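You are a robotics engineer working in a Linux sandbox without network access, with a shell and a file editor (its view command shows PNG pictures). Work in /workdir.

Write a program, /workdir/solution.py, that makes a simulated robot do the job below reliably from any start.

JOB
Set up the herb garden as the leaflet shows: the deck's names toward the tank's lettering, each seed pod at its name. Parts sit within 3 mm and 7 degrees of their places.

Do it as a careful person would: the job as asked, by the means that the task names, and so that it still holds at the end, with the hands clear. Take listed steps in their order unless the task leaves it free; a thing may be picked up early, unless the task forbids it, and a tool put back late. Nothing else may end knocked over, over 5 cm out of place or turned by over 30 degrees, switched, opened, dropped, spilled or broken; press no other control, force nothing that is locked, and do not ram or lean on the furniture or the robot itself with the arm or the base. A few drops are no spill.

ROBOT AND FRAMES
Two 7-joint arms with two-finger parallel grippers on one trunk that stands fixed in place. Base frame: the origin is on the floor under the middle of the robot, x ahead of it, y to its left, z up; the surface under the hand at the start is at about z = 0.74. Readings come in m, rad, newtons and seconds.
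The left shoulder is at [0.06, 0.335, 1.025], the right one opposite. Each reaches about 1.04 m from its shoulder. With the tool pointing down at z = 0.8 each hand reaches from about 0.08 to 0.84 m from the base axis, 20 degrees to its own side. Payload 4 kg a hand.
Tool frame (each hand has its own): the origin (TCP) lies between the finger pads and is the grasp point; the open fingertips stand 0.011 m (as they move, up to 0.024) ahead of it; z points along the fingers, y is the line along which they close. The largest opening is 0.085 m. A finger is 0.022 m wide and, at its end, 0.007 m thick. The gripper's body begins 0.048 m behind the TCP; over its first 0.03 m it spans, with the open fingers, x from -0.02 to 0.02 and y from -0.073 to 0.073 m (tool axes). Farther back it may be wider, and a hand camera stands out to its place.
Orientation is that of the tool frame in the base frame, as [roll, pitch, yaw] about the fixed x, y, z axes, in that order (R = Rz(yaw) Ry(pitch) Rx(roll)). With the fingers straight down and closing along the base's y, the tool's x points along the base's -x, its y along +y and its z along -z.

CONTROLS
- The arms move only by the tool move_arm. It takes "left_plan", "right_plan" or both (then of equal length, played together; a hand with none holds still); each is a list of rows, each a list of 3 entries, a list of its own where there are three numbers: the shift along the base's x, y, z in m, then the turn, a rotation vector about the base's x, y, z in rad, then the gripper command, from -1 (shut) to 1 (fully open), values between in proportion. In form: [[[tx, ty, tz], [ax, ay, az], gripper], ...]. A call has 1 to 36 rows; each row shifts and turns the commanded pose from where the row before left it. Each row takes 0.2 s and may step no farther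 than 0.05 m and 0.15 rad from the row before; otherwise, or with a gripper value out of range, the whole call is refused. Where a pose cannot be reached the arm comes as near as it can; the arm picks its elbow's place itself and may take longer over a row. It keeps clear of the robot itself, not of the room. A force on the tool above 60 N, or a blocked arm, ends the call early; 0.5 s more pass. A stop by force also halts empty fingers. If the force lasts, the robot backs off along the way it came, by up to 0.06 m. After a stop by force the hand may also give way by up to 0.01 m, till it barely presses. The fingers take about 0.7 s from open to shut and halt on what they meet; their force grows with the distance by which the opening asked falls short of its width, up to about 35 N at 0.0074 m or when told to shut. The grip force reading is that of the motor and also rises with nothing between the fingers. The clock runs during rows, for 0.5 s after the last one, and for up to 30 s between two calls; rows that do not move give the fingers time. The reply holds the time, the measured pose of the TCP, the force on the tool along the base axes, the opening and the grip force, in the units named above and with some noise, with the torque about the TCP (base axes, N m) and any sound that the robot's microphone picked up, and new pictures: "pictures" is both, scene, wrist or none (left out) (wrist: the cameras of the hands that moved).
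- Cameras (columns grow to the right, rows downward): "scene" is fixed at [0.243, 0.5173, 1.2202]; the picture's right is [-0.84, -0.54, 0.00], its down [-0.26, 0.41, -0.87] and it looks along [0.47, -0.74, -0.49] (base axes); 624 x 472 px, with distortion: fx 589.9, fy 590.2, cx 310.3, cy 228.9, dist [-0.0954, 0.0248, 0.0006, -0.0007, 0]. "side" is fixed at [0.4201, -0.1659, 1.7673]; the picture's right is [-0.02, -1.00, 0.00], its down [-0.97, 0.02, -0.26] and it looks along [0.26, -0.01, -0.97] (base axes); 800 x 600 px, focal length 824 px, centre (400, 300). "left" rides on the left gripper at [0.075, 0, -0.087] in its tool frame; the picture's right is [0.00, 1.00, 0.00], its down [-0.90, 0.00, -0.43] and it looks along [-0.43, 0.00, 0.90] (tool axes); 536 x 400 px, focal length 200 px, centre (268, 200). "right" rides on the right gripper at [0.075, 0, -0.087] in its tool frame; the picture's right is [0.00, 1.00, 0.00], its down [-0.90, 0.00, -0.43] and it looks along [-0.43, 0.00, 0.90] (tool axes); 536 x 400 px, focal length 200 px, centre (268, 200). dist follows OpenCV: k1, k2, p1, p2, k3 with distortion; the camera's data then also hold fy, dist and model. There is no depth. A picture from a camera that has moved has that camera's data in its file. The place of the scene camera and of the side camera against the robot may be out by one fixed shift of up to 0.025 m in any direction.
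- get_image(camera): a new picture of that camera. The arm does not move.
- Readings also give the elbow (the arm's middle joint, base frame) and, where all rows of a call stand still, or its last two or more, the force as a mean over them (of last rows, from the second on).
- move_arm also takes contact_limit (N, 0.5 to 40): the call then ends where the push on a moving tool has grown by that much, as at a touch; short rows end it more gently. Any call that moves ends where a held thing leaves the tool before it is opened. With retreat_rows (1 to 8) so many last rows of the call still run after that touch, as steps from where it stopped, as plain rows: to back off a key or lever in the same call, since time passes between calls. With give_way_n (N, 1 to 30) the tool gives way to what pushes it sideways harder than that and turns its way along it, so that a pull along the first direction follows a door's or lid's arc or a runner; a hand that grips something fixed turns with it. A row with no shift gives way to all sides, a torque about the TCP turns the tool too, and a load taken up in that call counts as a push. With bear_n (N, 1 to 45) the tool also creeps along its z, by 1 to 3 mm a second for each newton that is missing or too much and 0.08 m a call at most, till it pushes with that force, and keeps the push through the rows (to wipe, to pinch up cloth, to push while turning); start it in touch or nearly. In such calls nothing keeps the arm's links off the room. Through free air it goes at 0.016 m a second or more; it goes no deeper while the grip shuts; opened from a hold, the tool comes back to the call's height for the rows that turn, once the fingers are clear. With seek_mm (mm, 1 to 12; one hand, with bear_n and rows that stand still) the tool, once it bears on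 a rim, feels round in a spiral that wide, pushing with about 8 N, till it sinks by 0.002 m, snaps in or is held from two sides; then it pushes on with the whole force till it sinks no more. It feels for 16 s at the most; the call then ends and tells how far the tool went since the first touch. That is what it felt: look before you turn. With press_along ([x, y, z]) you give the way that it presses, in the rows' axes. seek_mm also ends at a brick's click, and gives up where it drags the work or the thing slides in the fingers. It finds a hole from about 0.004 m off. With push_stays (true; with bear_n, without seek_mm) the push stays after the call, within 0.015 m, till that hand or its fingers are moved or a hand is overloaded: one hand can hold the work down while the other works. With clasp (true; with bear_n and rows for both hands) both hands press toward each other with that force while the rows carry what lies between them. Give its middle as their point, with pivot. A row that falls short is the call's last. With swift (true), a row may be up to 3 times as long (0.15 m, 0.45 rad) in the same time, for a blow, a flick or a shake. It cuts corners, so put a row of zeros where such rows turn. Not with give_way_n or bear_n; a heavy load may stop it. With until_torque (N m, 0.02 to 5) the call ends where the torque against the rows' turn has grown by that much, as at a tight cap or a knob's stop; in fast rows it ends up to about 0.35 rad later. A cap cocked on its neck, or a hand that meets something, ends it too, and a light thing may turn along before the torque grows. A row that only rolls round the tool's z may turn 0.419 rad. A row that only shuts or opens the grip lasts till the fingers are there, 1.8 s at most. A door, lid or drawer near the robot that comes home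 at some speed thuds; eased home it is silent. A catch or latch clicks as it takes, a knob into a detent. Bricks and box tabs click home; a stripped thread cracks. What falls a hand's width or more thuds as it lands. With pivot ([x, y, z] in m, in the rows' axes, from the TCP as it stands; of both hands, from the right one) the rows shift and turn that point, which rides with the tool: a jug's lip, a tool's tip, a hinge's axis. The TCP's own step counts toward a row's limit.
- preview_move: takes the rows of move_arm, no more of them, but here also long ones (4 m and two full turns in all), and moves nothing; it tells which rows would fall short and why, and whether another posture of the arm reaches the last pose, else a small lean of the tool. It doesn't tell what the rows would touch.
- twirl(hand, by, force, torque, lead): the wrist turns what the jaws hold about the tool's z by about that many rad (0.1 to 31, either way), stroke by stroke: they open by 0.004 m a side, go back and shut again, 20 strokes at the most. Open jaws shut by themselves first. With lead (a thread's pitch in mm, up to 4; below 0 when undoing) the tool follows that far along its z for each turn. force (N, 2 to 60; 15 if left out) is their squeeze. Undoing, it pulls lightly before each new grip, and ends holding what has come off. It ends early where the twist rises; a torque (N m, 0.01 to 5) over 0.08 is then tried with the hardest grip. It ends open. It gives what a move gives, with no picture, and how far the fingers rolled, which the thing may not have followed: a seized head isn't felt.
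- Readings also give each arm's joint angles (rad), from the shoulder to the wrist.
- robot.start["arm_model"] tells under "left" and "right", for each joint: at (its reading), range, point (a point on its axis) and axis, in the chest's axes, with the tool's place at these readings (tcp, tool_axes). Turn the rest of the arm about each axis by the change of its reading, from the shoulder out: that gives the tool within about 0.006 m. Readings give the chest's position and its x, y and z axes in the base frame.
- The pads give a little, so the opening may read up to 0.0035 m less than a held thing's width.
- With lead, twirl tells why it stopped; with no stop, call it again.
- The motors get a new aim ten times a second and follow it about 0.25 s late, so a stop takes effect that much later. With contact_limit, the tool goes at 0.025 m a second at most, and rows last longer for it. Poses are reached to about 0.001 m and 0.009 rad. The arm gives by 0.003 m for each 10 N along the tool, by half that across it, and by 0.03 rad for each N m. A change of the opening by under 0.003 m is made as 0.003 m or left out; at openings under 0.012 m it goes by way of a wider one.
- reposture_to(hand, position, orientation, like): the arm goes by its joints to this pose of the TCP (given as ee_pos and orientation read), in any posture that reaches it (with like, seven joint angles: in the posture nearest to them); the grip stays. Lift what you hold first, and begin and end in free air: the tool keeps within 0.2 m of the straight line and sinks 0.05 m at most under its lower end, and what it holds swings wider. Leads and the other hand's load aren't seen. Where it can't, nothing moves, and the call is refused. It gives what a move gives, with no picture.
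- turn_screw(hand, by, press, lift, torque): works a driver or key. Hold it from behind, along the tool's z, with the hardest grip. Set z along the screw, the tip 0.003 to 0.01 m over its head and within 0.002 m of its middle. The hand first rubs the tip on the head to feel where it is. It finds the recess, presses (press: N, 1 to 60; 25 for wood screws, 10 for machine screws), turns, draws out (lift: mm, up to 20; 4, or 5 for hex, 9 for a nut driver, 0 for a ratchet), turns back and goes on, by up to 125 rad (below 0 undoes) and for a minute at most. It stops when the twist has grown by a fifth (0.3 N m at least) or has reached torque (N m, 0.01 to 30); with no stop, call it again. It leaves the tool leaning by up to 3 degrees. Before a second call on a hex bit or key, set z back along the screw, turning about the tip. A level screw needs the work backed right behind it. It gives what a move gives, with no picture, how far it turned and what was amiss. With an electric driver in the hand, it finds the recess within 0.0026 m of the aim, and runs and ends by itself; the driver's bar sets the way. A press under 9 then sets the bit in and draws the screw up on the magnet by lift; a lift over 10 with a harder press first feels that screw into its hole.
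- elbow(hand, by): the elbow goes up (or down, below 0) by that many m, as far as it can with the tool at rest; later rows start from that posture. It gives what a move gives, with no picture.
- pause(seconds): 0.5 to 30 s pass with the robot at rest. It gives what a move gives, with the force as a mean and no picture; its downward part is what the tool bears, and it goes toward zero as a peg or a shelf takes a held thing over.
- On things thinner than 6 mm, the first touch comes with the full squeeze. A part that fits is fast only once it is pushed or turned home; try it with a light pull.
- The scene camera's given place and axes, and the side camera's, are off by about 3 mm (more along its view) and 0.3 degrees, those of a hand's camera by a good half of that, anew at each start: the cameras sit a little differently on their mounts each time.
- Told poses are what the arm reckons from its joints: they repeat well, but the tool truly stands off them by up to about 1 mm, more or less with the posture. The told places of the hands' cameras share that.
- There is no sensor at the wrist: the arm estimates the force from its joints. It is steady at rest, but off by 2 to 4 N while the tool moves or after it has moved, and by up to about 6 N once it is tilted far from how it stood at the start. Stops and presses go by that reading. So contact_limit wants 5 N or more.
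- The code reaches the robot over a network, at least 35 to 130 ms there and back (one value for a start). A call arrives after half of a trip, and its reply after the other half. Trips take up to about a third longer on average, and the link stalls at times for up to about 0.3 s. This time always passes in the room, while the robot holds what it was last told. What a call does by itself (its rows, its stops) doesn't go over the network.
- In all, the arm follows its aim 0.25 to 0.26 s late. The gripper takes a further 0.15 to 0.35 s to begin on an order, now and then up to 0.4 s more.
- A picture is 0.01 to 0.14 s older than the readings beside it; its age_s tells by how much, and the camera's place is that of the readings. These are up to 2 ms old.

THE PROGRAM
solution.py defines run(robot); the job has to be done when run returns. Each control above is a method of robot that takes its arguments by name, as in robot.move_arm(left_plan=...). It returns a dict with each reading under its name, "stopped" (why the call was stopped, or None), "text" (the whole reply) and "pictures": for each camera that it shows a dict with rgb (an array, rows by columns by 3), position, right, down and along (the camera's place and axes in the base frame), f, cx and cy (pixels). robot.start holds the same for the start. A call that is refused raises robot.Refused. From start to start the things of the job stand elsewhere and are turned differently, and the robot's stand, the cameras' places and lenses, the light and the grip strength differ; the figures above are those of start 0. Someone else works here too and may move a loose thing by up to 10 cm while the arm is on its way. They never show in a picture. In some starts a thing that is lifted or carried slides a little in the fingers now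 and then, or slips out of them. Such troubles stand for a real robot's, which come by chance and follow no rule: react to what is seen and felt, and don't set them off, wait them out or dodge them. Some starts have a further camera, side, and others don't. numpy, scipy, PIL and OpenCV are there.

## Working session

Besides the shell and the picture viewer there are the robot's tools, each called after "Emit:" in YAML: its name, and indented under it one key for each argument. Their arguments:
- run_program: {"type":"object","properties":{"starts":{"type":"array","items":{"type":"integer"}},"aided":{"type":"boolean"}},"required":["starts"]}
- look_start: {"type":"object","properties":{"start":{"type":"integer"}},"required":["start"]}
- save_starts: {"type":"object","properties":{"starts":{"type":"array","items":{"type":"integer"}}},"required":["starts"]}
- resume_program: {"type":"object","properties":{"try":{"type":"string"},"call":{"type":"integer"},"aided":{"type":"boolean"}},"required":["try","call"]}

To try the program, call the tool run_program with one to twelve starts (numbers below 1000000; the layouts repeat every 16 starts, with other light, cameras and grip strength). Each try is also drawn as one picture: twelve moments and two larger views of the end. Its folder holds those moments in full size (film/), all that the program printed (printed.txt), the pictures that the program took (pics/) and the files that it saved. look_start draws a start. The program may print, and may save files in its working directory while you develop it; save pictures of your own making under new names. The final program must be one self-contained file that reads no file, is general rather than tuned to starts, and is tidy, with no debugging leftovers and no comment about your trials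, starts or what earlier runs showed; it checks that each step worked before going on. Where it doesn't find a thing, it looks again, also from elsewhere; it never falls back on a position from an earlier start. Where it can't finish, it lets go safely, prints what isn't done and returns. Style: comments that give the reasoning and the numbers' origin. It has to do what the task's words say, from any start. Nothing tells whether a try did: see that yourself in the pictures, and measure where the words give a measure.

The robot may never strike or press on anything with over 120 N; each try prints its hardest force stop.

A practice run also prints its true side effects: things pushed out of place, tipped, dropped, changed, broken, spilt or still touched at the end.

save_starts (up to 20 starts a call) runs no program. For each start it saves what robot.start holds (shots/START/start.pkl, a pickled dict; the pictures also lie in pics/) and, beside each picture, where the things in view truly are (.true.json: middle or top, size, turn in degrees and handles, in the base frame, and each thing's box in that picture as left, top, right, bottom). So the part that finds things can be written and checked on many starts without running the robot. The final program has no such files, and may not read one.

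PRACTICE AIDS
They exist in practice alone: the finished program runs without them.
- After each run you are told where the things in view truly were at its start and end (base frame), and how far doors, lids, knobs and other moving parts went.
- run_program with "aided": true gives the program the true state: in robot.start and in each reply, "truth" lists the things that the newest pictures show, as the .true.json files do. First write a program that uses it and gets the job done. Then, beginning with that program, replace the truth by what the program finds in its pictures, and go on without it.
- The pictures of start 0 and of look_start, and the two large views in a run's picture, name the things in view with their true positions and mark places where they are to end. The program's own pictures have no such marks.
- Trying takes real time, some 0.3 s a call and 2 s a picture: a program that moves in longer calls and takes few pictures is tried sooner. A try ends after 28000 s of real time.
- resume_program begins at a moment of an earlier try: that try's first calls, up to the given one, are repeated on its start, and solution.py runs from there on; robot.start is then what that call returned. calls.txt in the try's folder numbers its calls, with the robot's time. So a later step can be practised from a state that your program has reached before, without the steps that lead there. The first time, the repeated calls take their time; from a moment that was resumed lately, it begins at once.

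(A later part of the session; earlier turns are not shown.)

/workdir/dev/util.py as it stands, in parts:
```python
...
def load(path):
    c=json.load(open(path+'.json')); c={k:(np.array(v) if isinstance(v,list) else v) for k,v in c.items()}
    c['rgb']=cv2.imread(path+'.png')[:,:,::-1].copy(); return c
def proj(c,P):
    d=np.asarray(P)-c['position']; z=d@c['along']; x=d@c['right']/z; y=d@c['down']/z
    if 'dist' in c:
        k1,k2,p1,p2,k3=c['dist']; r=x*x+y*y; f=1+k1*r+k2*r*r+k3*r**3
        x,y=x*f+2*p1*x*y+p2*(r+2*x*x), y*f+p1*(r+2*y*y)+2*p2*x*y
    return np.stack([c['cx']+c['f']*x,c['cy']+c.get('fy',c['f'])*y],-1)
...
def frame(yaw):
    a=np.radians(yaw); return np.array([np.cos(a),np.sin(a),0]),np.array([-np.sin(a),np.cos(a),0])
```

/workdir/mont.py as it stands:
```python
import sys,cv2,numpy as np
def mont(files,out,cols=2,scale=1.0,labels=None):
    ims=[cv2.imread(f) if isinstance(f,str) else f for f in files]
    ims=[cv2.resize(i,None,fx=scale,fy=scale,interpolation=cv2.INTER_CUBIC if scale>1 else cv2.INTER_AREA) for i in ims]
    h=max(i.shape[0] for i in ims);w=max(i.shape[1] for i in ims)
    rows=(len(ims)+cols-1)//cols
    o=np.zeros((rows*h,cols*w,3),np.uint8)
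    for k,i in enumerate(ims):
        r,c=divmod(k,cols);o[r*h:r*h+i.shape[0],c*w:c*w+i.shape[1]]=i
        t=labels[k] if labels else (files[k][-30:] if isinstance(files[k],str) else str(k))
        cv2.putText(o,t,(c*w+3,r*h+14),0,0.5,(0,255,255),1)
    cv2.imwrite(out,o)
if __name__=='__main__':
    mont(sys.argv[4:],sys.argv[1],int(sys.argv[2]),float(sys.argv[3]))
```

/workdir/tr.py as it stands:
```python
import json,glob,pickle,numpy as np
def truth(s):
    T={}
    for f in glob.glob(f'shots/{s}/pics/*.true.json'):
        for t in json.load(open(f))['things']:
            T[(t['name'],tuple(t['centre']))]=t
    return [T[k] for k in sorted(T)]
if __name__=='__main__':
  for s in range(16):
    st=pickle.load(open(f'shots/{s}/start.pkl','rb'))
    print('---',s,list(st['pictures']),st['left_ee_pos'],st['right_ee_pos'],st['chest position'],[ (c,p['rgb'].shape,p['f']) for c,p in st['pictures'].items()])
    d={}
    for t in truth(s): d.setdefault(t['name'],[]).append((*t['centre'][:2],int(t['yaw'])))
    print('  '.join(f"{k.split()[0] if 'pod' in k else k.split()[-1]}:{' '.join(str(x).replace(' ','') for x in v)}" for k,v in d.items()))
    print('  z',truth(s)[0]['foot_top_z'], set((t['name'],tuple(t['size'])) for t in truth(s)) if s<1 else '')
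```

Emit:
save_starts:
  starts: [16,17,18,19,20,21,22,23,24,25,26,27,28,29,30,31,1000,1001,50002,777777]

```text
shots/16: start.pkl, pics/000_scene.true.json, pics/000_right.true.json, pics/000_left.true.json, pics/000_side.true.json
shots/17: start.pkl, pics/000_scene.true.json, pics/000_right.true.json, pics/000_left.true.json, pics/000_side.true.json
shots/18: start.pkl, pics/000_scene.true.json, pics/000_right.true.json, pics/000_left.true.json, pics/000_side.true.json
shots/19: start.pkl, pics/000_scene.true.json, pics/000_right.true.json, pics/000_left.true.json, pics/000_side.true.json
shots/20: start.pkl, pics/000_scene.true.json, pics/000_right.true.json, pics/000_left.true.json, pics/000_side.true.json
shots/21: start.pkl, pics/000_scene.true.json, pics/000_right.true.json, pics/000_left.true.json, pics/000_side.true.json
shots/22: start.pkl, pics/000_scene.true.json, pics/000_right.true.json, pics/000_left.true.json, pics/000_side.true.json
shots/23: start.pkl, pics/000_scene.true.json, pics/000_right.true.json, pics/000_left.true.json, pics/000_side.true.json
shots/24: start.pkl, pics/000_scene.true.json, pics/000_right.true.json, pics/000_left.true.json, pics/000_side.true.json
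shots/25: start.pkl, pics/000_scene.true.json, pics/000_right.true.json, pics/000_left.true.json, pics/000_side.true.json
shots/26: start.pkl, pics/000_scene.true.json, pics/000_right.true.json, pics/000_left.true.json, pics/000_side.true.json
shots/27: start.pkl, pics/000_scene.true.json, pics/000_right.true.json, pics/000_left.true.json, pics/000_side.true.json
shots/28: start.pkl, pics/000_scene.true.json, pics/000_right.true.json, pics/000_left.true.json, pics/000_side.true.json
shots/29: start.pkl, pics/000_scene.true.json, pics/000_right.true.json, pics/000_left.true.json, pics/000_side.true.json
shots/30: start.pkl, pics/000_scene.true.json, pics/000_right.true.json, pics/000_left.true.json, pics/000_side.true.json
shots/31: start.pkl, pics/000_scene.true.json, pics/000_right.true.json, pics/000_left.true.json, pics/000_side.true.json
shots/1000: start.pkl, pics/000_scene.true.json, pics/000_right.true.json, pics/000_left.true.json, pics/000_side.true.json
shots/1001: start.pkl, pics/000_scene.true.json, pics/000_right.true.json, pics/000_left.true.json, pics/000_side.true.json
shots/50002: start.pkl, pics/000_scene.true.json, pics/000_right.true.json, pics/000_left.true.json, pics/000_side.true.json
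shots/777777: start.pkl, pics/000_scene.true.json, pics/000_right.true.json, pics/000_left.true.json, pics/000_side.true.json
```

```bash
cd /workdir; python3 - <<'E'
from tr import *
import sys; sys.path.insert(0,'dev')
from mont import mont
import cv2
S=list(range(16,32))+[1000,1001,50002,777777]
for s in S:
    st=pickle.load(open(f'shots/{s}/start.pkl','rb'))
    T=truth(s); t=[x for x in T if 'tank' in x['name']][0]; t0=[x for x in truth(s%16) if 'tank' in x['name']][0]
    print(s,len(st['pictures']),st['right_ee_pos'],st['chest position'],t['centre'],t['yaw'],t0['centre'],t0['yaw'],t['foot_top_z'],st['pictures']['right']['f'],st['pictures']['right']['rgb'].shape, 'dist' in st['pictures']['right'])
mont([cv2.rotate(cv2.imread(f'shots/{s}/pics/000_right.png'),cv2.ROTATE_180) for s in S],'v/a.png',5,0.72,[str(s) for s in S])
E
```

```text
16 4 [0.5136, -0.1771, 1.0354] [-0.0001, 0.0, 1.0247] [0.684, -0.155, 0.77] -85.0 [0.684, -0.155, 0.77] -85.0 [0.74, 0.8] 200.2 (400, 536, 3) False
17 4 [0.4276, -0.1703, 1.0711] [0.0001, 0.0002, 1.0248] [0.71, -0.172, 0.77] -77.0 [0.71, -0.172, 0.77] -77.0 [0.74, 0.8] 200.2 (400, 536, 3) False
18 4 [0.497, -0.2208, 1.0526] [0.0001, 0.0001, 1.0248] [0.698, -0.124, 0.77] -88.0 [0.698, -0.124, 0.77] -88.0 [0.74, 0.8] 200.2 (400, 536, 3) False
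19 4 [0.4235, -0.1785, 1.0754] [0.0001, -0.0, 1.0247] [0.722, -0.164, 0.77] -93.0 [0.722, -0.164, 0.77] -93.0 [0.74, 0.8] 200.2 (400, 536, 3) False
20 4 [0.492, -0.2292, 1.0418] [-0.0001, 0.0002, 1.0248] [0.713, -0.161, 0.77] -92.0 [0.713, -0.161, 0.77] -92.0 [0.74, 0.8] 200.2 (400, 536, 3) False
21 4 [0.5145, -0.1758, 1.0203] [-0.0001, 0.0001, 1.0249] [0.7, -0.168, 0.77] -97.0 [0.7, -0.168, 0.77] -97.0 [0.74, 0.8] 200.2 (400, 536, 3) False
22 4 [0.5007, -0.2108, 1.024] [-0.0001, -0.0001, 1.0248] [0.72, -0.154, 0.77] -121.0 [0.72, -0.154, 0.77] -121.0 [0.74, 0.8] 200.2 (400, 536, 3) False
23 4 [0.5151, -0.1731, 1.0101] [-0.0001, 0.0001, 1.025] [0.7, -0.185, 0.77] -91.0 [0.7, -0.185, 0.77] -91.0 [0.74, 0.8] 200.2 (400, 536, 3) False
24 4 [0.4864, -0.2423, 1.0183] [0.0001, -0.0001, 1.0249] [0.713, -0.166, 0.77] -76.0 [0.713, -0.165, 0.77] -76.0 [0.74, 0.8] 200.2 (400, 536, 3) False
25 4 [0.5097, -0.1882, 0.9943] [-0.0001, 0.0, 1.0249] [0.698, -0.134, 0.77] -90.0 [0.698, -0.134, 0.77] -90.0 [0.74, 0.8] 200.2 (400, 536, 3) False
26 4 [0.5101, -0.1876, 1.0084] [-0.0, -0.0001, 1.0247] [0.71, -0.156, 0.77] -96.0 [0.71, -0.156, 0.77] -96.0 [0.74, 0.8] 200.2 (400, 536, 3) False
27 4 [0.4867, -0.2422, 1.0542] [0.0002, -0.0001, 1.0248] [0.703, -0.171, 0.77] -97.0 [0.703, -0.171, 0.77] -97.0 [0.74, 0.8] 200.2 (400, 536, 3) False
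28 4 [0.4297, -0.1636, 1.0967] [-0.0001, -0.0002, 1.0247] [0.695, -0.145, 0.77] -107.0 [0.695, -0.145, 0.77] -107.0 [0.74, 0.8] 200.2 (400, 536, 3) False
29 4 [0.5158, -0.171, 0.9995] [0.0001, -0.0, 1.0249] [0.671, -0.148, 0.77] -95.0 [0.671, -0.148, 0.77] -95.0 [0.74, 0.8] 200.2 (400, 536, 3) False
30 4 [0.5246, -0.1411, 1.0282] [0.0001, 0.0001, 1.0248] [0.717, -0.129, 0.77] -80.0 [0.717, -0.129, 0.77] -80.0 [0.74, 0.8] 200.2 (400, 536, 3) False
31 4 [0.4929, -0.2294, 1.0317] [0.0001, -0.0, 1.0248] [0.686, -0.142, 0.77] -88.0 [0.686, -0.142, 0.77] -88.0 [0.74, 0.8] 200.2 (400, 536, 3) False
1000 4 [0.43, -0.1623, 1.0902] [-0.0002, 0.0, 1.0247] [0.713, -0.166, 0.77] -76.0 [0.713, -0.165, 0.77] -76.0 [0.74, 0.8] 200.2 (400, 536, 3) False
1001 4 [0.5048, -0.2018, 1.0142] [0.0, -0.0, 1.0249] [0.698, -0.134, 0.77] -90.0 [0.698, -0.134, 0.77] -90.0 [0.74, 0.8] 200.2 (400, 536, 3) False
50002 4 [0.5248, -0.1435, 1.0017] [0.0001, 0.0001, 1.0247] [0.698, -0.124, 0.77] -88.0 [0.698, -0.124, 0.77] -88.0 [0.74, 0.8] 200.2 (400, 536, 3) False
777777 4 [0.4777, -0.2584, 1.0046] [-0.0001, -0.0001, 1.0248] [0.71, -0.172, 0.77] -77.0 [0.71, -0.172, 0.77] -77.0 [0.74, 0.8] 200.2 (400, 536, 3) False
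```

View /workdir/v/a.png

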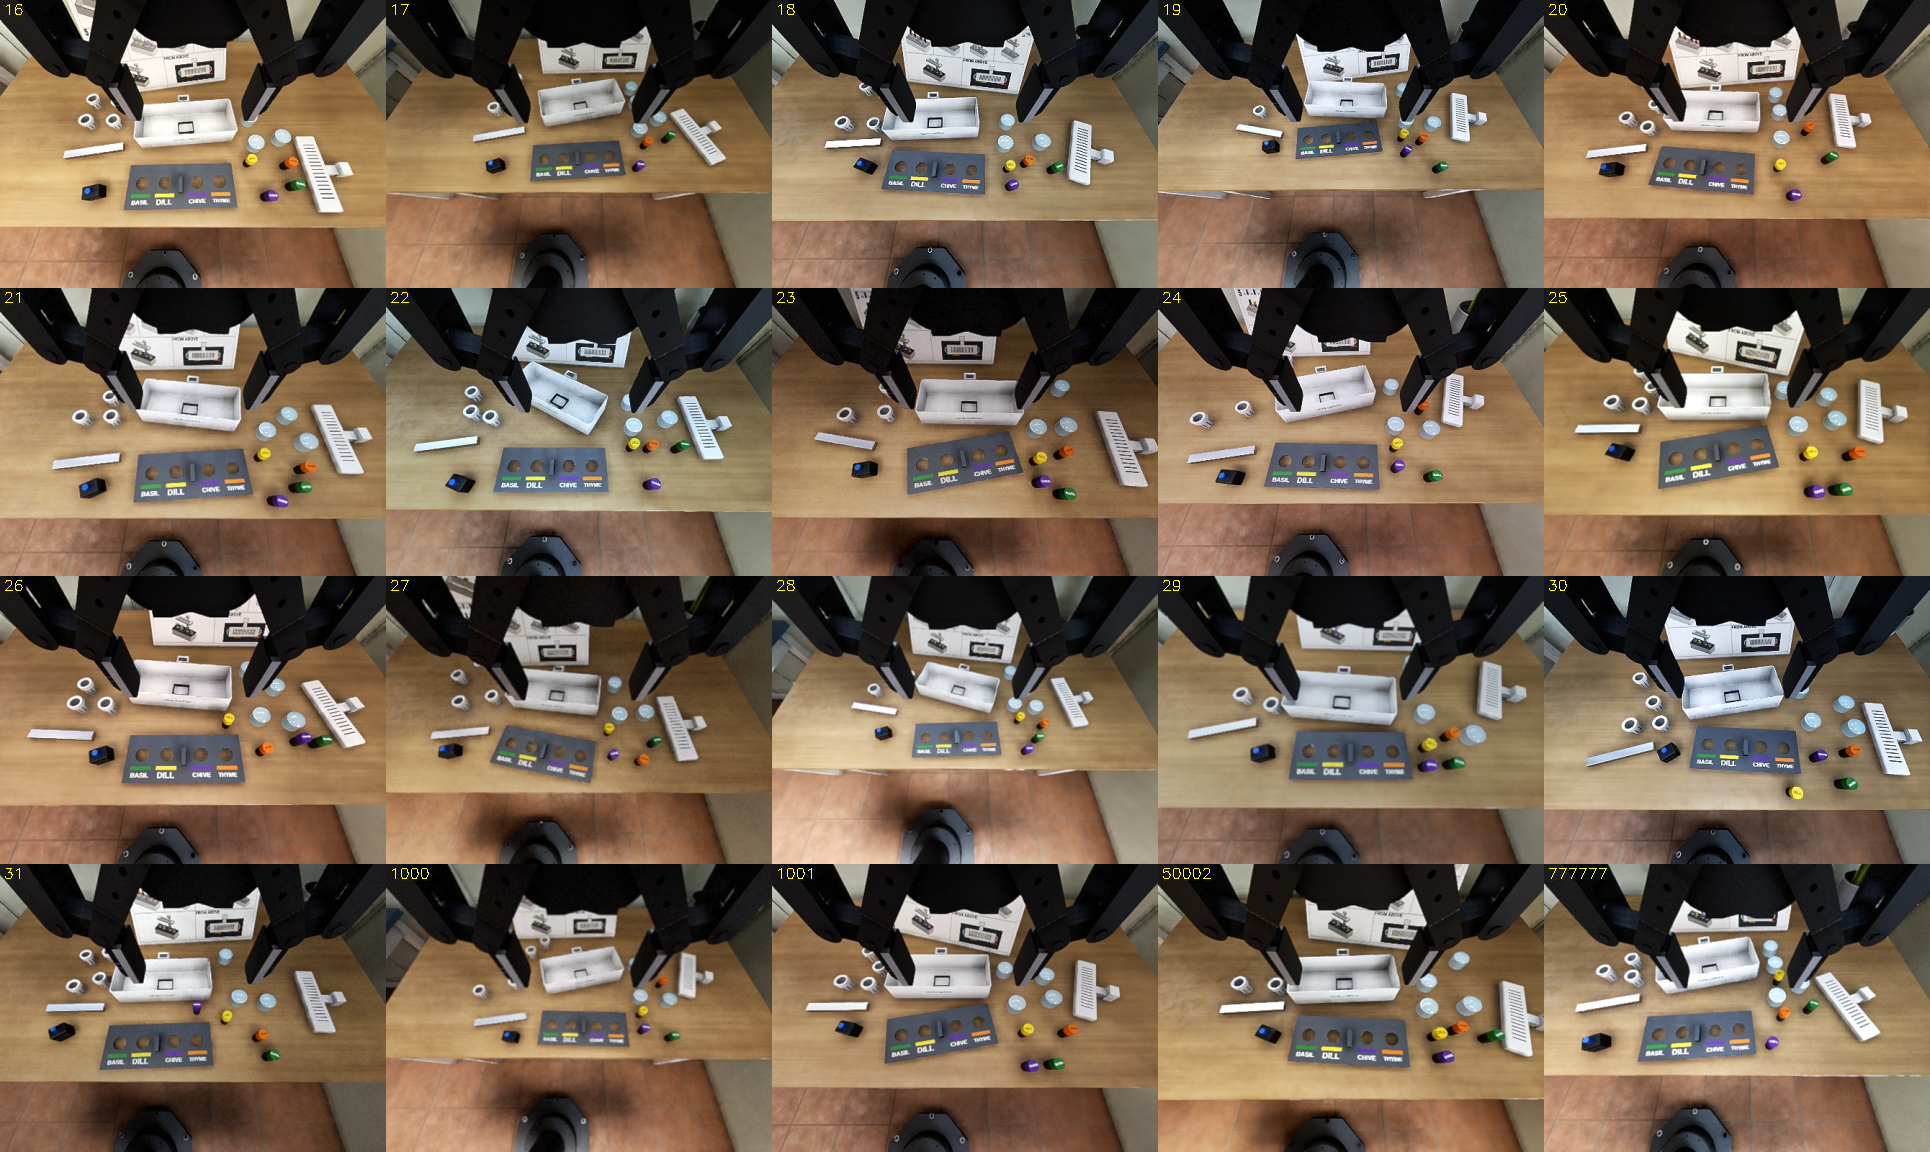

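```bash
cd /workdir; cat > dev/col.py <<'E'
import sys; sys.path.insert(0,'dev'); sys.path.insert(0,'.')
from util import *; from tr import *
import glob
S=sorted(int(x.split('/')[1]) for x in glob.glob('shots/*'))
def smp(c,P):
    q=(proj(c,np.array(P))-0.5).astype(np.float32).reshape(-1,1,2)
    if (q[...,1]>225).any() or q.min()<0 or q[...,0].max()>535: return None
    return np.median(cv2.remap(c['rgb'],q[...,0],q[...,1],cv2.INTER_LINEAR).reshape(-1,3),0).astype(float)
st={}
for s in S:
  T=truth(s)
  for h in('left','right'):
    c=load(f'shots/{s}/pics/000_{h}')
    o={}
    o['wood']=smp(c,[[x,y,0.74] for x in np.linspace(.41,.5,10) for y in np.linspace(-.3,.3,30)])
    for t in T:
        p=np.array(t['centre']);top=t['foot_top_z'][1];u,v=frame(t['yaw']);n=t['name']
        if 'pod' in n: o[n]=smp(c,[[*p[:2],top]+0.007*v*k for k in(-1,1)])
        if 'dome' in n: 
            x=smp(c,[[*p[:2],top]+0.012*v*k+0.012*u*m for k in(-1,0,1) for m in (-1,0,1)])
            if x is not None:o['dome']=x
        if 'tank' in n: o['tank']=smp(c,[[*p[:2],0.745]+u*k+v*0.01 for k in(-.06,-.05,.05,.06)])
        if 'post' in n: o['post']=smp(c,[[*p[:2],top]+v*k for k in(-.05,0,.05)])
        if 'pump' in n: o['pump']=smp(c,[[*p[:2],0.772]+u*k for k in(-.013,.013)]); o['nozzle']=smp(c,[[*p[:2],0.784]])
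        if 'deck' in n:
            o['deck']=smp(c,[[*p[:2],0.749]+u*k+v*0.04 for k in(-.1,-.05,.05,.1)])
            for k,a in zip('gypo',(-.098,-.04,.04,.098)): o['bar'+k]=smp(c,[[*p[:2],0.749]+u*(a+e)-v*0.023 for e in(-.01,0,.01)])
    w=o['wood']
    for k,x in o.items():
        if x is not None and w is not None:
            ch=lambda x:np.array([(x[0]-x[2])/x.sum(),(2*x[1]-x[0]-x[2])/x.sum()])
            st.setdefault(k,[]).append([*x,*ch(x),x.sum()/w.sum()])
for k,v in st.items():
    v=np.array(v); print(f'{k:10s}',len(v),'rgb',np.median(v[:,:3],0).round(),' warm',np.percentile(v[:,3],[3,50,97]).round(2),' green',np.percentile(v[:,4],[3,50,97]).round(2),' lum',np.percentile(v[:,5],[3,50,97]).round(2))
E
python3 dev/col.py
python3 - <<'E'
import sys; sys.path.insert(0,'dev')
from util import *
from mont import mont
ims=[]
for p in ['runs/002_start0/pics/019_left','runs/003_start0/pics/005_left']:
    c=load(p); ims.append(cv2.resize((255*(c['rgb'][200:,:,::-1]/255.)**0.5).astype(np.uint8),None,fx=3.4,fy=3.4,interpolation=cv2.INTER_CUBIC))
mont(ims,'v/a.png',1,1)
E
```

```text
wood       20 rgb [195. 169. 130.]  warm [0.1  0.14 0.19]  green [0.01 0.03 0.05]  lum [1. 1. 1.]
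chive pod  17 rgb [ 91.  53. 145.]  warm [-0.26 -0.2  -0.04]  green [-0.49 -0.44 -0.25]  lum [0.5  0.62 0.74]
dill pod   17 rgb [229. 205.  58.]  warm [0.31 0.34 0.39]  green [0.23 0.28 0.3 ]  lum [0.95 1.05 1.14]
post       19 rgb [253. 253. 254.]  warm [-0.03 -0.    0.01]  green [-0.01  0.    0.02]  lum [1.21 1.51 1.71]
deck       20 rgb [74. 83. 98.]  warm [-0.13 -0.08 -0.04]  green [-0.05 -0.01  0.  ]  lum [0.46 0.53 0.58]
barg       20 rgb [ 68. 154.  90.]  warm [-0.09 -0.05 -0.03]  green [0.34 0.49 0.6 ]  lum [0.58 0.64 0.71]
bary       20 rgb [242. 236.  90.]  warm [0.18 0.27 0.32]  green [0.19 0.25 0.28]  lum [0.97 1.17 1.3 ]
barp       20 rgb [106.  66. 172.]  warm [-0.25 -0.18 -0.13]  green [-0.51 -0.43 -0.34]  lum [0.63 0.73 0.79]
baro       20 rgb [232. 152.  68.]  warm [0.26 0.36 0.44]  green [-0.04  0.01  0.14]  lum [0.85 0.91 1.05]
pump       20 rgb [34. 39. 53.]  warm [-0.28 -0.15  0.  ]  green [-0.1  -0.06 -0.02]  lum [0.17 0.24 0.37]
nozzle     20 rgb [ 68. 130. 233.]  warm [-0.46 -0.37 -0.22]  green [-0.12 -0.07  0.05]  lum [0.74 0.86 1.17]
basil pod  9 rgb [ 50. 119.  55.]  warm [-0.05 -0.02  0.02]  green [0.42 0.56 0.72]  lum [0.36 0.47 0.52]
thyme pod  9 rgb [212. 110.  40.]  warm [0.4  0.46 0.53]  green [-0.1  -0.07  0.05]  lum [0.69 0.74 0.89]
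dome       2 rgb [194. 208. 208.]  warm [-0.04 -0.03 -0.01]  green [0.02 0.03 0.03]  lum [1.17 1.19 1.21]
```

View /workdir/v/a.png

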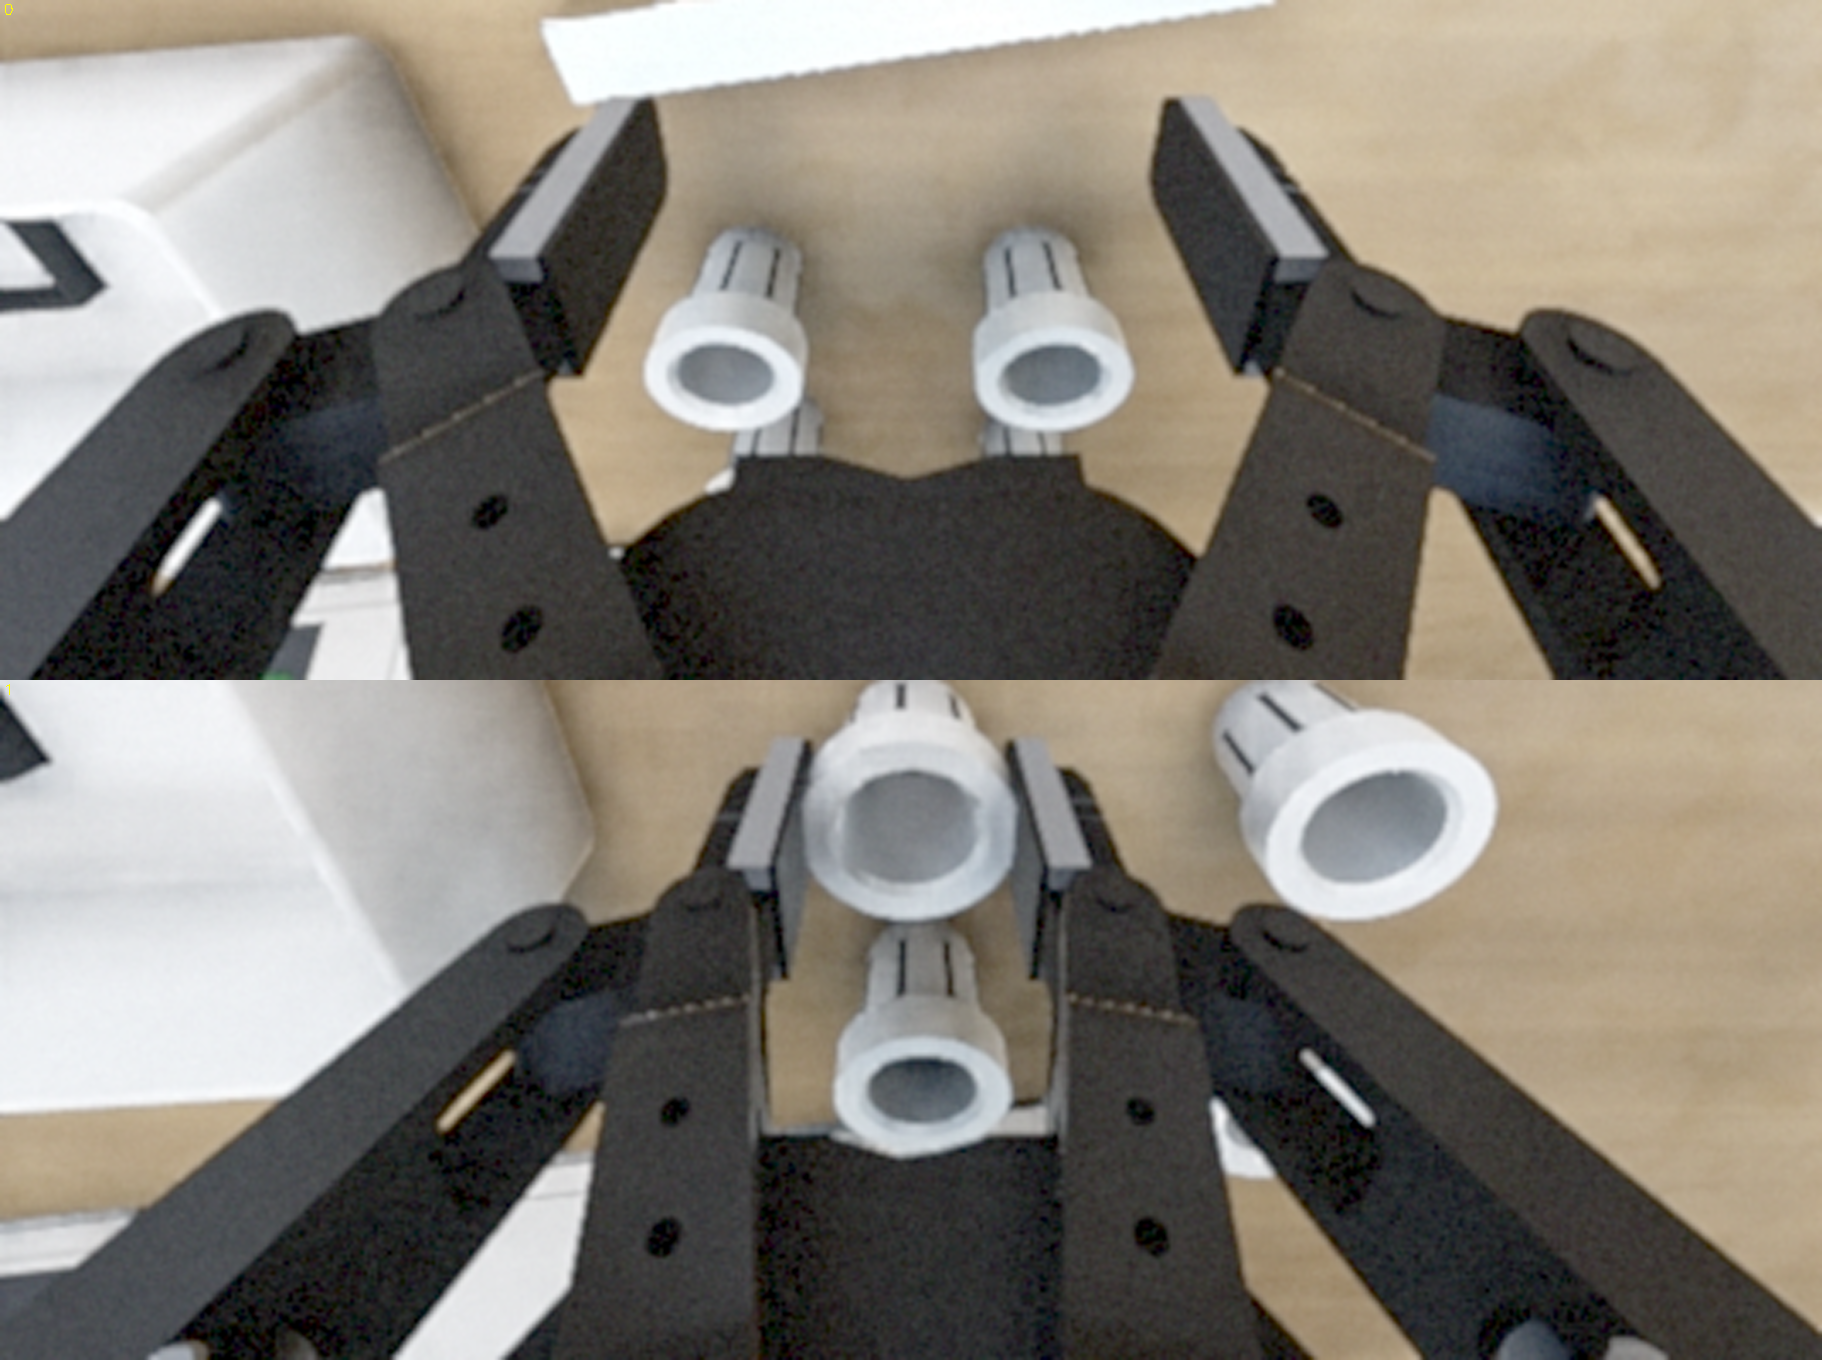

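```bash
cd /workdir; mkdir -p src; cat > src/10_geometry.py <<'E'
from dataclasses import dataclass, field

import cv2
import numpy as np
from scipy.spatial.transform import Rotation

MM = 0.001
DEG = np.pi / 180
X, Y, Z = np.eye(3)
TABLE_Z = 0.74      # given with the job


# ---------------------------------------------------------------- poses (4 x 4 matrices)

def shift(*xyz):
    pose = np.eye(4)
    pose[:3, 3] = np.hstack(xyz)
    return pose


def turn(rotvec):
    pose = np.eye(4)
    pose[:3, :3] = Rotation.from_rotvec(rotvec).as_matrix()
    return pose


def inverse(pose):
    return np.linalg.inv(pose)


def apply(pose, points):
    return np.asarray(points) @ pose[:3, :3].T + pose[:3, 3]


def unit(vectors):
    return vectors / (np.linalg.norm(vectors, axis=-1, keepdims=True) + 1e-12)


def dot(a, b):
    return (a * b).sum(-1)


def rotation_between(a, b):
    """The rotation vector, in the base's axes, that takes pose a to pose b."""
    return Rotation.from_matrix(b[:3, :3] @ a[:3, :3].T).as_rotvec()


def heading(vector):
    return np.arctan2(vector[1], vector[0])


def wrap(angle):
    return (angle + np.pi) % (2 * np.pi) - np.pi


def ramp(value, low, high):
    """0 at low, 1 at high (either may be the larger), straight between."""
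    return np.clip((value - low) / (high - low), 0, 1)


def tool_pose(position, azimuth, lean):
    """The fingers point down, leaning toward the camera's side; that side lies at this azimuth."""
    return shift(position) @ turn(azimuth * Z) @ turn(-lean * Y) @ turn(np.pi * X)


# ---------------------------------------------------------------- shapes

@dataclass
class Edges:
    """Sample points on edges: place, tangent, normals of the two faces there, and the paint."""
    point: np.ndarray
    tangent: np.ndarray
    face: np.ndarray
    other: np.ndarray
    paint: str


def line_edges(start, end, face, other, paint, step=3 * MM):
    start, end = np.array(start, float), np.array(end, float)
    count = int(np.clip(np.linalg.norm(end - start) / step, 2, 40))
    points = start + ((np.arange(count) + 0.5) / count)[:, None] * (end - start)
    return Edges(points, *(np.tile(v, (count, 1)) for v in (unit(end - start), face, other)), paint)


def circle_edges(centre, radius, face, outward, paint, count=36):
    angle = (np.arange(count) + 0.5) * 2 * np.pi / count
    radial = np.stack([np.cos(angle), np.sin(angle), 0 * angle], 1)
    return Edges(np.array(centre) + radius * radial, np.cross(Z, radial), np.tile(face, (count, 1)),
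                 outward * radial, paint)


def join(edges):
    return Edges(*(np.vstack([getattr(e, name) for e in edges])
                   for name in ("point", "tangent", "face", "other")), edges[0].paint)


def patch(centre, size, paint, outward=1):
    """The border of a flat upward rectangle (mm). The paint is inside; with outward -1, outside."""
    centre, half = np.array(centre) * MM, np.array([*size, 0]) * MM / 2
    return join([line_edges(centre + sign * half * a - half * b, centre + sign * half * a + half * b,
                            Z, outward * sign * a, paint)
                 for a, b in ((X, Y), (Y, X)) for sign in (-1, 1)])


def disc(centre, diameter, paint, outward=1):
    """The border of a flat upward disc (mm)."""
    return circle_edges(np.array(centre) * MM, diameter * MM / 2, Z, outward, paint)


class Solid:
    """A box, or an upright cylinder, given by its spans in mm, with edges rounded by fillet."""

    def __init__(self, xs, ys, zs, paint=None, cylinder=False, fillet=0.0):
        spans = np.array([xs, ys, zs], float) * MM
        self.centre, self.half = spans.mean(1), np.ptp(spans, axis=1) / 2
        self.paint, self.cylinder, self.fillet = paint, cylinder, fillet * MM
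        self.edges = self.sharp_edges() if paint else None

    def sharp_edges(self):
        core = self.half - self.fillet
        if self.cylinder:
            return join([circle_edges(self.centre + s * core * Z, core[0], s * Z, 1, self.paint)
                         for s in (-1, 1)])
        return join([line_edges(self.centre + core * (s * a + t * b - c),
                                self.centre + core * (s * a + t * b + c), s * a, t * b, self.paint)
                     for a, b, c in ((X, Y, Z), (Y, Z, X), (Z, X, Y)) for s in (-1, 1) for t in (-1, 1)])

    def outline(self, eye):
        """Points on the outline as seen from the eye, and the outward direction at each."""
        e = self.edges
        sight = e.point - eye
        keep = dot(e.face, sight) * dot(e.other, sight) < 0
        points = e.point[keep]
        outward = unit(np.cross(e.tangent[keep], sight[keep]))
        outward *= np.sign(dot(outward, (e.face + e.other)[keep]))[:, None]
        core, offset = self.half - self.fillet, eye - self.centre
        if self.cylinder and np.hypot(*offset[:2]) > core[0]:
            for side in (-1, 1):
                angle = heading(offset) + side * np.arccos(core[0] / np.hypot(*offset[:2]))
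                radial = np.array([np.cos(angle), np.sin(angle), 0])
                middle = self.centre + core[0] * radial
                limb = line_edges(middle - core * Z, middle + core * Z, radial, radial, self.paint)
                points, outward = np.vstack([points, limb.point]), np.vstack([outward, limb.face])
        return points + self.fillet * outward, outward

    def entry(self, eye, sight):
        """For rays eye + t * sight: the t at which each enters the solid, inf where it misses."""
        start, sight = eye - self.centre, np.where(np.abs(sight) < 1e-9, 1e-9, sight)
        one, two = (-self.half - start) / sight, (self.half - start) / sight
        near, far = np.minimum(one, two).max(1), np.maximum(one, two).min(1)
        if self.cylinder:
            a, b = dot(sight[:, :2], sight[:, :2]), sight[:, :2] @ start[:2]
            square = b * b - a * (start[:2] @ start[:2] - self.half[0] ** 2)
            root = np.sqrt(np.maximum(square, 0))
            near = np.maximum(near, (-b - root) / a)
            far = np.where(square > 0, np.minimum(far, (-b + root) / a), -np.inf)
        return np.where((near < far) & (far > 0), near, np.inf)

    def distance(self, points):
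        """Signed distance from points to the surface."""
        over = np.abs(points - self.centre) - self.half
        if self.cylinder:
            radial = np.linalg.norm((points - self.centre)[..., :2], axis=-1) - self.half[0]
            over = np.stack([radial, over[..., 2]], -1)
        return np.linalg.norm(np.maximum(over, 0), axis=-1) + np.minimum(over.max(-1), 0)


def box(length, width, zs, paint=None, at=(0, 0), fillet=0.0):
    return Solid(at[0] + np.array([-0.5, 0.5]) * length, at[1] + np.array([-0.5, 0.5]) * width, zs,
                 paint, False, fillet)


def tube(diameter, zs, paint=None, fillet=0.0):
    span = np.array([-0.5, 0.5]) * diameter
    return Solid(span, span, zs, paint, True, fillet)


@dataclass
class Shape:
    solids: list
    marks: list = field(default_factory=list)

E
cat > src/20_parts.py <<'E'

# ---------------------------------------------------------------- the kit
# Sizes in mm, measured in close pictures of the parts. Each part's origin is the middle of its
# foot as it stands in the finished garden; x runs to the right as one reads the tank's lettering,
# y to the back, z up.

HERBS = {"basil": "green", "dill": "yellow", "chive": "purple", "thyme": "orange"}
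HOLES_X, HOLES_Y = (-98, -40, 40, 98), 6
BARS_Y = -23
SOCKET_Y = 69


def make_shapes():
    S = {}
    S['tank'] = Shape(
        [box(270, 110, (0, 3)),
         box(264, 3, (0, 60), "white", (0, -53.5)), box(264, 3, (0, 60), "white", (0, 53.5)),
         box(3, 104, (0, 60), "white", (-133.5, 0)), box(3, 104, (0, 60), "white", (133.5, 0)),
         box(32, 24, (0, 60), "white", (0, SOCKET_Y))],
        [patch((0, 0, 9), (47, 37), "dark"), patch((0, 0, 9), (41, 31), "dark", -1),
         patch((0, SOCKET_Y, 58), (23, 15), "shade")])
    S['pump'] = Shape([box(40, 30, (0, 34), "black", fillet=3), tube(10, (34, 46), "blue")])
    S['deck'] = Shape(
        [box(270, 110, (6, 9), "slate"), box(262, 102, (0, 6)), box(12, 40, (9, 29))],
        [join([patch((x, BARS_Y, 9), (46, 8), "vivid") for x in HOLES_X]),
         join([disc((x, HOLES_Y, 9), 31, "slate", -1) for x in HOLES_X])])
    S['basket'] = Shape([tube(36, (28, 38), "white"), tube(30, (4, 28), "white"), tube(26, (0, 4), "white")],
                        [disc((0, 0, 37), 23, "shade")])
    for herb, colour in HERBS.items():
        S[herb] = Shape([tube(23, (32, 48), colour), tube(21, (2, 32), "black"), tube(18, (0, 2), "black")])
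    S['dome'] = Shape([tube(44, (0, 37), "glass", fillet=2)])
    S['post'] = Shape([box(22, 14, (0, 160), "white")])
    S['hood'] = Shape([box(200, 54, (0, 12), "white", (0, -63), fillet=3), box(24, 26, (2, 10), "white", (0, -24)),
                       box(30, 24, (0, 30), "white")],
                      [join([patch((x, -63, 12), (2.5, 30), "dark") for x in range(-70, 71, 10)])])
    return S


SHAPES = make_shapes()


@dataclass(eq=False)
class Part:
    kind: str
    pose: np.ndarray
    placed: bool = False

    @property
    def shape(self):
        return SHAPES[self.kind]


# ---------------------------------------------------------------- the gripper
# A two-finger linkage gripper. The outer figures are those given with the job; the links were
# matched to the hand cameras' pictures.

OPEN = 0.085


def tip_reach(gap):
    """How far the fingertips stand ahead of the TCP: they swing on a 57.5 mm link."""
    return np.sqrt(0.0575 ** 2 - (gap / 2 - 0.0057) ** 2) - 0.033


def gripper_blocks(gap):
    """The gripper as convex blocks in the tool frame, each a list of its corners."""
    y, tip = gap / 2 / MM, tip_reach(gap) / MM
    # Each block is an outline in (y, z), mm, drawn out to a half width along x.
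    halves = [(11, [(y, tip), (y + 7, tip), (y + 12, tip - 38), (y, tip - 38)]),
              (19.5, [(y + 2, tip - 41), (y + 8, tip - 38), (y + 14, tip - 44), (20, -81), (7, -75)]),
              (13.5, [(y + 7, tip - 39), (y + 29, tip - 46), (y + 32, tip - 52), (y + 7, tip - 52)]),
              (13.5, [(y + 32, tip - 50), (y + 20, tip - 50), (25, -85), (57 + 0.27 * y, -68 - 0.5 * y)]),
              (30, [(0, -64), (19, -64), (38, -90), (0, -90)]),
              (38, [(0, -80), (22, -80), (38, -142), (0, -142)])]
    return [np.array([(sx * width, side * py, pz) for sx in (-1, 1) for py, pz in outline]) * MM
            for width, outline in halves for side in (-1, 1)]

E
cat > src/30_vision.py <<'E'

# ---------------------------------------------------------------- pictures

CAMERA_AT = np.array([0.075, 0, -0.087])    # in the tool frame, as given


class View:
    """One picture of a hand camera, with soft maps that tell how well each pixel fits each paint."""

    def __init__(self, picture, tool, gap, mount=np.eye(4)):
        self.rgb = np.asarray(picture["rgb"], np.float32)
        self.tool, self.gap = tool, gap
        correction = tool @ mount @ inverse(tool)
        self.eye = apply(correction, picture["position"])
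        self.axes = unit(np.array([picture[k] for k in ("right", "down", "along")])) @ correction[:3, :3].T
        self.focal = picture["f"]
        self.centre = np.array([picture["cx"], picture["cy"]]) - 0.5    # pixel i spans i to i + 1
        self.free = self.past_gripper()
        self.measure_colours()

    def project(self, points):
        local = (np.asarray(points) - self.eye) @ self.axes.T
        return self.centre + self.focal * local[..., :2] / np.maximum(local[..., 2:], 0.005)

    def sight(self, pixels):
        flat = (np.asarray(pixels, float) - self.centre) / self.focal
        return flat @ self.axes[:2] + self.axes[2]

    def on_level(self, pixels, height):
        sight = self.sight(pixels)
        return self.eye + sight * (height - self.eye[2]) / np.minimum(sight[..., 2:], -1e-3)

    def past_gripper(self):
        hidden = np.zeros(self.rgb.shape[:2], np.uint8)
        for block in gripper_blocks(self.gap):
            corners = np.round(self.project(apply(self.tool, block))).astype(np.int32)
            cv2.fillConvexPoly(hidden, cv2.convexHull(corners), 1)
        return 1 - cv2.dilate(hidden, np.ones((3, 3), np.uint8)).astype(np.float32)

    def measure_colours(self):
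        rgb = cv2.GaussianBlur(self.rgb, (0, 0), 0.7)
        red, green, blue = cv2.split(rgb)
        total = red + green + blue + 30     # the 30 calms the hue of dark, grainy pixels
        self.warm, self.green = (red - blue) / total, (2 * green - red - blue) / total
        self.light = rgb.mean(2) / np.percentile(rgb.mean(2)[self.free > 0], 70)
        self.maps = {}

    def paint(self, name):
        if name not in self.maps:
            self.maps[name] = PAINTS[name](self.warm, self.green, self.light).astype(np.float32)
        return self.maps[name]

    @staticmethod
    def sample(image, pixels):
        flat = np.asarray(pixels, np.float32).reshape(len(pixels), -1, 2)
        values = cv2.remap(image, flat, None, cv2.INTER_LINEAR, borderMode=cv2.BORDER_CONSTANT)
        return values.reshape(np.shape(pixels)[:-1] + image.shape[2:])


def band(value, a, b, c, d):
    return np.minimum(ramp(value, a, b), ramp(value, d, c))


PAINTS = {
    "white": lambda w, g, l: band(w, -0.16, -0.08, 0.03, 0.12) * band(g, -0.2, -0.1, 0.1, 0.2) * ramp(l, 0.3, 0.7),
    "glass": lambda w, g, l: band(w, -0.25, -0.18, -0.02, 0.10) * band(g, -0.15, -0.05, 0.12, 0.22) * ramp(l, 0.3, 0.6),
    "slate": lambda w, g, l: ramp(w, 0.08, -0.03) * band(g, -0.2, -0.1, 0.1, 0.2) * band(l, 0.08, 0.2, 0.75, 1.0),
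    "black": lambda w, g, l: ramp(l, 0.55, 0.15) * band(g, -0.3, -0.15, 0.15, 0.3),
    "dark": lambda w, g, l: ramp(l, 1.0, 0.3),
    "shade": lambda w, g, l: ramp(l, 1.2, 0.5),
    "vivid": lambda w, g, l: ramp(np.hypot(w + 0.05, g), 0.12, 0.35),
    "blue": lambda w, g, l: ramp(w, -0.15, -0.3) * ramp(g, -0.35, -0.2) * ramp(l, 0.2, 0.4),
    "green": lambda w, g, l: ramp(g, 0.12, 0.35) * ramp(w, 0.2, 0.1),
    "yellow": lambda w, g, l: ramp(g, 0.09, 0.2) * ramp(w, 0.12, 0.25),
    "purple": lambda w, g, l: ramp(g, -0.1, -0.3) * ramp(w, 0.15, 0.0),
    "orange": lambda w, g, l: ramp(w, 0.28, 0.42) * ramp(g, 0.12, 0.02),
}


# ---------------------------------------------------------------- fitting a shape to its edges

def first_hit(parts, eye, sight):
    """For rays eye + t * sight: the t at which each meets one of the parts."""
    nearest = np.full(len(sight), np.inf)
    for part in parts:
        back = inverse(part.pose)
        local_eye, local_sight = apply(back, eye), sight @ back[:3, :3].T
        for solid in part.shape.solids:
            nearest = np.minimum(nearest, solid.entry(local_eye, local_sight))
    return nearest


def visible_edges(shape, pose, view, others=()):
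    """The shape's edges that should show in this view, as (paint, points, outward directions)."""
    eye = apply(inverse(pose), view.eye)
    groups = []
    for solid in shape.solids:
        if solid.paint:
            points, outward = solid.outline(eye)
            # An edge shows if the ray just outside it passes the same paint and all that is nearer.
            sight, keep = points + 1.0 * MM * outward - eye, np.ones(len(points), bool)
            for other in shape.solids:
                keep &= other.entry(eye, sight) > (1e9 if other.paint == solid.paint else 1)
            groups.append((solid.paint, points[keep], outward[keep], keep.sum()))
    for mark in shape.marks:
        sight = mark.point - eye
        keep = dot(mark.face, unit(sight)) < -0.2
        for solid in shape.solids:
            keep &= solid.entry(eye, sight) > 0.975
        outward = unit(np.cross(mark.tangent, sight))
        outward *= np.sign(dot(outward, mark.other))[:, None]
        groups.append((mark.paint, mark.point[keep], outward[keep], keep.sum()))
    result = []
    for index, (paint, points, outward, count) in enumerate(groups):
        if count:
            points, outward = apply(pose, points), outward @ pose[:3, :3].T
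            keep = view.sample(view.free, view.project(points)) > 0.99
            keep &= first_hit(others, view.eye, points + 0.7 * MM * outward - view.eye) > 0.985
            if keep.any():
                result.append((paint, points[keep], outward[keep], index))
    return result


def find_edges(view, paint, points, outward, reach):
    """Searches across each expected edge, up to reach pixels, for a step out of the paint.

    The paint picks the edge; the plain colour gradient, which has no bias, places it.
    Returns the offsets along the picture's normals, those normals and a strength from 0 to 1.
    """
    pixels = view.project(points)
    normal = unit(outward @ view.axes[:2].T)
    steps = np.arange(-reach - 2, reach + 2.1, 0.5)
    line = pixels[:, None] + steps[:, None] * normal[:, None]
    beside = (normal[:, ::-1] * [1, -1])[:, None]
    colour = sum(view.sample(view.rgb, line + k * beside) for k in (-0.8, 0, 0.8)) / 3
    inside = view.sample(view.paint(paint), line)
    slope = np.linalg.norm(colour[:, 5:-1] - colour[:, 3:-3], axis=2)[:, :-2] * 0 if False else \
        np.linalg.norm(colour[:, 2:] - colour[:, :-2], axis=2)
    slope = (slope[:, :-2] + 2 * slope[:, 1:-1] + slope[:, 2:]) / 4      # now at steps[2:-2]
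    before, here, after = slope[:, 1:-3], slope[:, 2:-2], slope[:, 3:-1]    # at steps[4:-4]
    drop = (inside[:, :-8] + inside[:, 1:-7] - inside[:, 7:-1] - inside[:, 8:]) / 2
    strength = ramp(drop, 0.05, 0.45) * ramp(here, 4, 20) * ((here >= before) & (here > after))
    strength *= view.sample(view.free, line[:, 4:-4]) > 0.99
    best = np.argmax(strength * np.sqrt(here) * np.exp(-0.5 * (steps[4:-4] / reach) ** 2), axis=1)
    rows = np.arange(len(points))
    a, b, c = before[rows, best], here[rows, best], after[rows, best]
    offset = steps[4:-4][best] + 0.25 * np.clip((a - c) / np.minimum(a - 2 * b + c, -1e-6), -1, 1)
    return offset, normal, strength[rows, best]


@dataclass
class Fit:
    pose: np.ndarray
    match: float        # the share of the expected edge points that were found in place
    count: int          # how many edge points were expected


def fit(shape, pose, views, slack, axes=np.eye(3), others=(), reaches=(6, 4, 3, 2, 2)):
    """Moves a pose till the shape's edges lie on those in the pictures.

    slack tells how far the pose may be off: three shifts and three turns, along the given axes.
    """
    frame = np.kron(np.eye(2), axes)
    stiffness = frame @ np.diag(1 / np.square(slack)) @ frame.T
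    middle = shape.solids[0].centre
    moved = np.zeros(6)
    for reach in reaches:
        pivot, rows, offsets, weights = apply(pose, middle), [], [], []
        for view in views:
            for paint, points, outward, _ in visible_edges(shape, pose, view, others):
                offset, normal, strength = find_edges(view, paint, points, outward, reach)
                sight = points - view.eye
                depth = sight @ view.axes[2]
                across = normal @ view.axes[:2]
                pull = (across - (dot(across, sight) / depth)[:, None] * view.axes[2]) * (view.focal / depth)[:, None]
                rows.append(np.hstack([pull, np.cross(points - pivot, pull)]))
                offsets.append(offset)
                weights.append(strength)
        if not rows:
            return Fit(pose, 0.0, 0)
        rows, offsets, weights = np.vstack(rows), np.hstack(offsets), np.hstack(weights)
        step = np.zeros(6)
        for scale in (reach, reach / 2, reach / 3, reach / 4):
            left = offsets - rows @ step
            robust = weights / (1 + (left / scale) ** 2) ** 2
            step = np.linalg.solve(rows.T @ (rows * robust[:, None]) + stiffness,
                                   rows.T @ (robust * offsets) - stiffness @ moved)
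        moved += step
        pose = shift(pivot + step[:3]) @ turn(step[3:]) @ shift(-pivot) @ pose
    match = np.mean(ramp(weights, 0.05, 0.4) * ramp(np.abs(offsets - rows @ step), 1.6, 0.8))
    return Fit(pose, float(match), len(offsets))

E
cat > dev/lib.py <<'E'
import sys,glob,json,os,pickle
sys.path.insert(0,'/workdir/dev'); sys.path.insert(0,'/workdir')
for _f in sorted(glob.glob('/workdir/src/[0-9]*.py')): exec(compile(open(_f).read(),_f,'exec'),globals())
from util import load
from mont import mont
np.set_printoptions(precision=4, suppress=True, linewidth=170)
_CAM=np.array([[0,1,0],[-0.903,0,-0.4296],[-0.4296,0,0.903]])
def tool_of(c):
    A=unit(np.array([c[k] for k in('right','down','along')]))
    R=Rotation.from_matrix(A.T@np.linalg.inv(_CAM.T)).as_matrix()
    T=np.eye(4);T[:3,:3]=R;T[:3,3]=c['position']-R@np.array([0.0748,0,-0.0877]); return T
def lview(path,gap=0.0852,mount=np.eye(4)):
    c=load(path); v=View(c,tool_of(c),gap,mount); v.path=path; return v
def flat(x,y,yaw,z=0.74): return shift(x,y,z)@turn(yaw*DEG*Z)
def desc(T):
    e=Rotation.from_matrix(T[:3,:3]).as_euler('xyz')/DEG
    return f"[{T[0,3]*1000:.1f} {T[1,3]*1000:.1f} {T[2,3]*1000:.1f}] rpy[{e[0]:.1f} {e[1]:.1f} {e[2]:.1f}]"
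def draw(view,items,scale=4,pad=14,others=(),full=False,gamma=0.8):
    im=cv2.resize((255*(view.rgb[:,:,::-1]/255)**gamma).astype(np.uint8),None,fx=scale,fy=scale,interpolation=cv2.INTER_CUBIC)
    allp=[]
    for shape,pose in items:
        for g in visible_edges(shape,pose,view,others):
            paint,P,O=g[:3]
            off,n,s=find_edges(view,paint,P,O,2); q=view.project(P); allp.append(q)
            for a,o,k in zip(q,off,s):
                cv2.circle(im,tuple(np.round((a+0.5)*scale-0.5).astype(int)),1,(0,255,0) if k>0.2 and abs(o)<1 else (0,0,255) if k>0.2 else (255,0,255),-1)
    if allp and not full:
        q=np.vstack(allp); lo=np.maximum(q.min(0)-pad,0).astype(int)*scale; hi=(q.max(0)+pad).astype(int)*scale
        im=im[lo[1]:hi[1],lo[0]:hi[0]]
    return im
E
python3 - <<'E'
import sys; sys.path.insert(0,'dev')
from lib import *
for s in (0,1,2):
  st=pickle.load(open(f'shots/{s}/start.pkl','rb'))
  for h in('left','right'):
    T=shift(st[h+'_ee_pos'])@turn(Rotation.from_euler('xyz',st[h+'_orientation']).as_rotvec())
    print(apply(inverse(T),st['pictures'][h]['position']), (np.array([st['pictures'][h][k] for k in('right','down','along')])@T[:3,:3]).ravel())
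ims=[]
for p,g in [('runs/002_start0/pics/019_left',.0852),('runs/003_start0/pics/005_left',.0363),('runs/003_start0/pics/041_left',.012)]:
    v=lview(p,g); im=(255*(v.rgb[:,:,::-1]/255)**0.5).astype(np.uint8); im=cv2.resize(im,None,fx=2,fy=2,interpolation=cv2.INTER_CUBIC)
    for b in gripper_blocks(g):
        q=np.round((v.project(apply(v.tool,b))+0.5)*2).astype(np.int32); cv2.polylines(im,[cv2.convexHull(q)],True,(0,0,255),1)
    ims.append(im[420:])
mont(ims,'v/a.png',1,1)
E
```

```text
[ 0.0752  0.0004 -0.0878] [-0.0001  1.      0.0006 -0.903   0.0002 -0.4296 -0.4296 -0.0006  0.903 ]
[ 0.0746 -0.0002 -0.0875] [-0.0002  1.     -0.0009 -0.9028 -0.0005 -0.43   -0.43    0.0007  0.9028]
[ 0.0751  0.0002 -0.0877] [ 0.0007  1.      0.0014 -0.9019  0.0011 -0.432  -0.432  -0.001   0.9019]
[ 0.0751 -0.0004 -0.0876] [ 0.0006  1.      0.0027 -0.9018  0.0018 -0.4322 -0.4322 -0.0021  0.9018]
[ 0.0747  0.     -0.0874] [ 0.0011  1.      0.0006 -0.9025  0.0013 -0.4307 -0.4307 -0.0001  0.9025]
[ 0.0752 -0.0004 -0.0877] [ 0.0006  1.      0.     -0.9026  0.0005 -0.4305 -0.4305  0.0002  0.9026]
```

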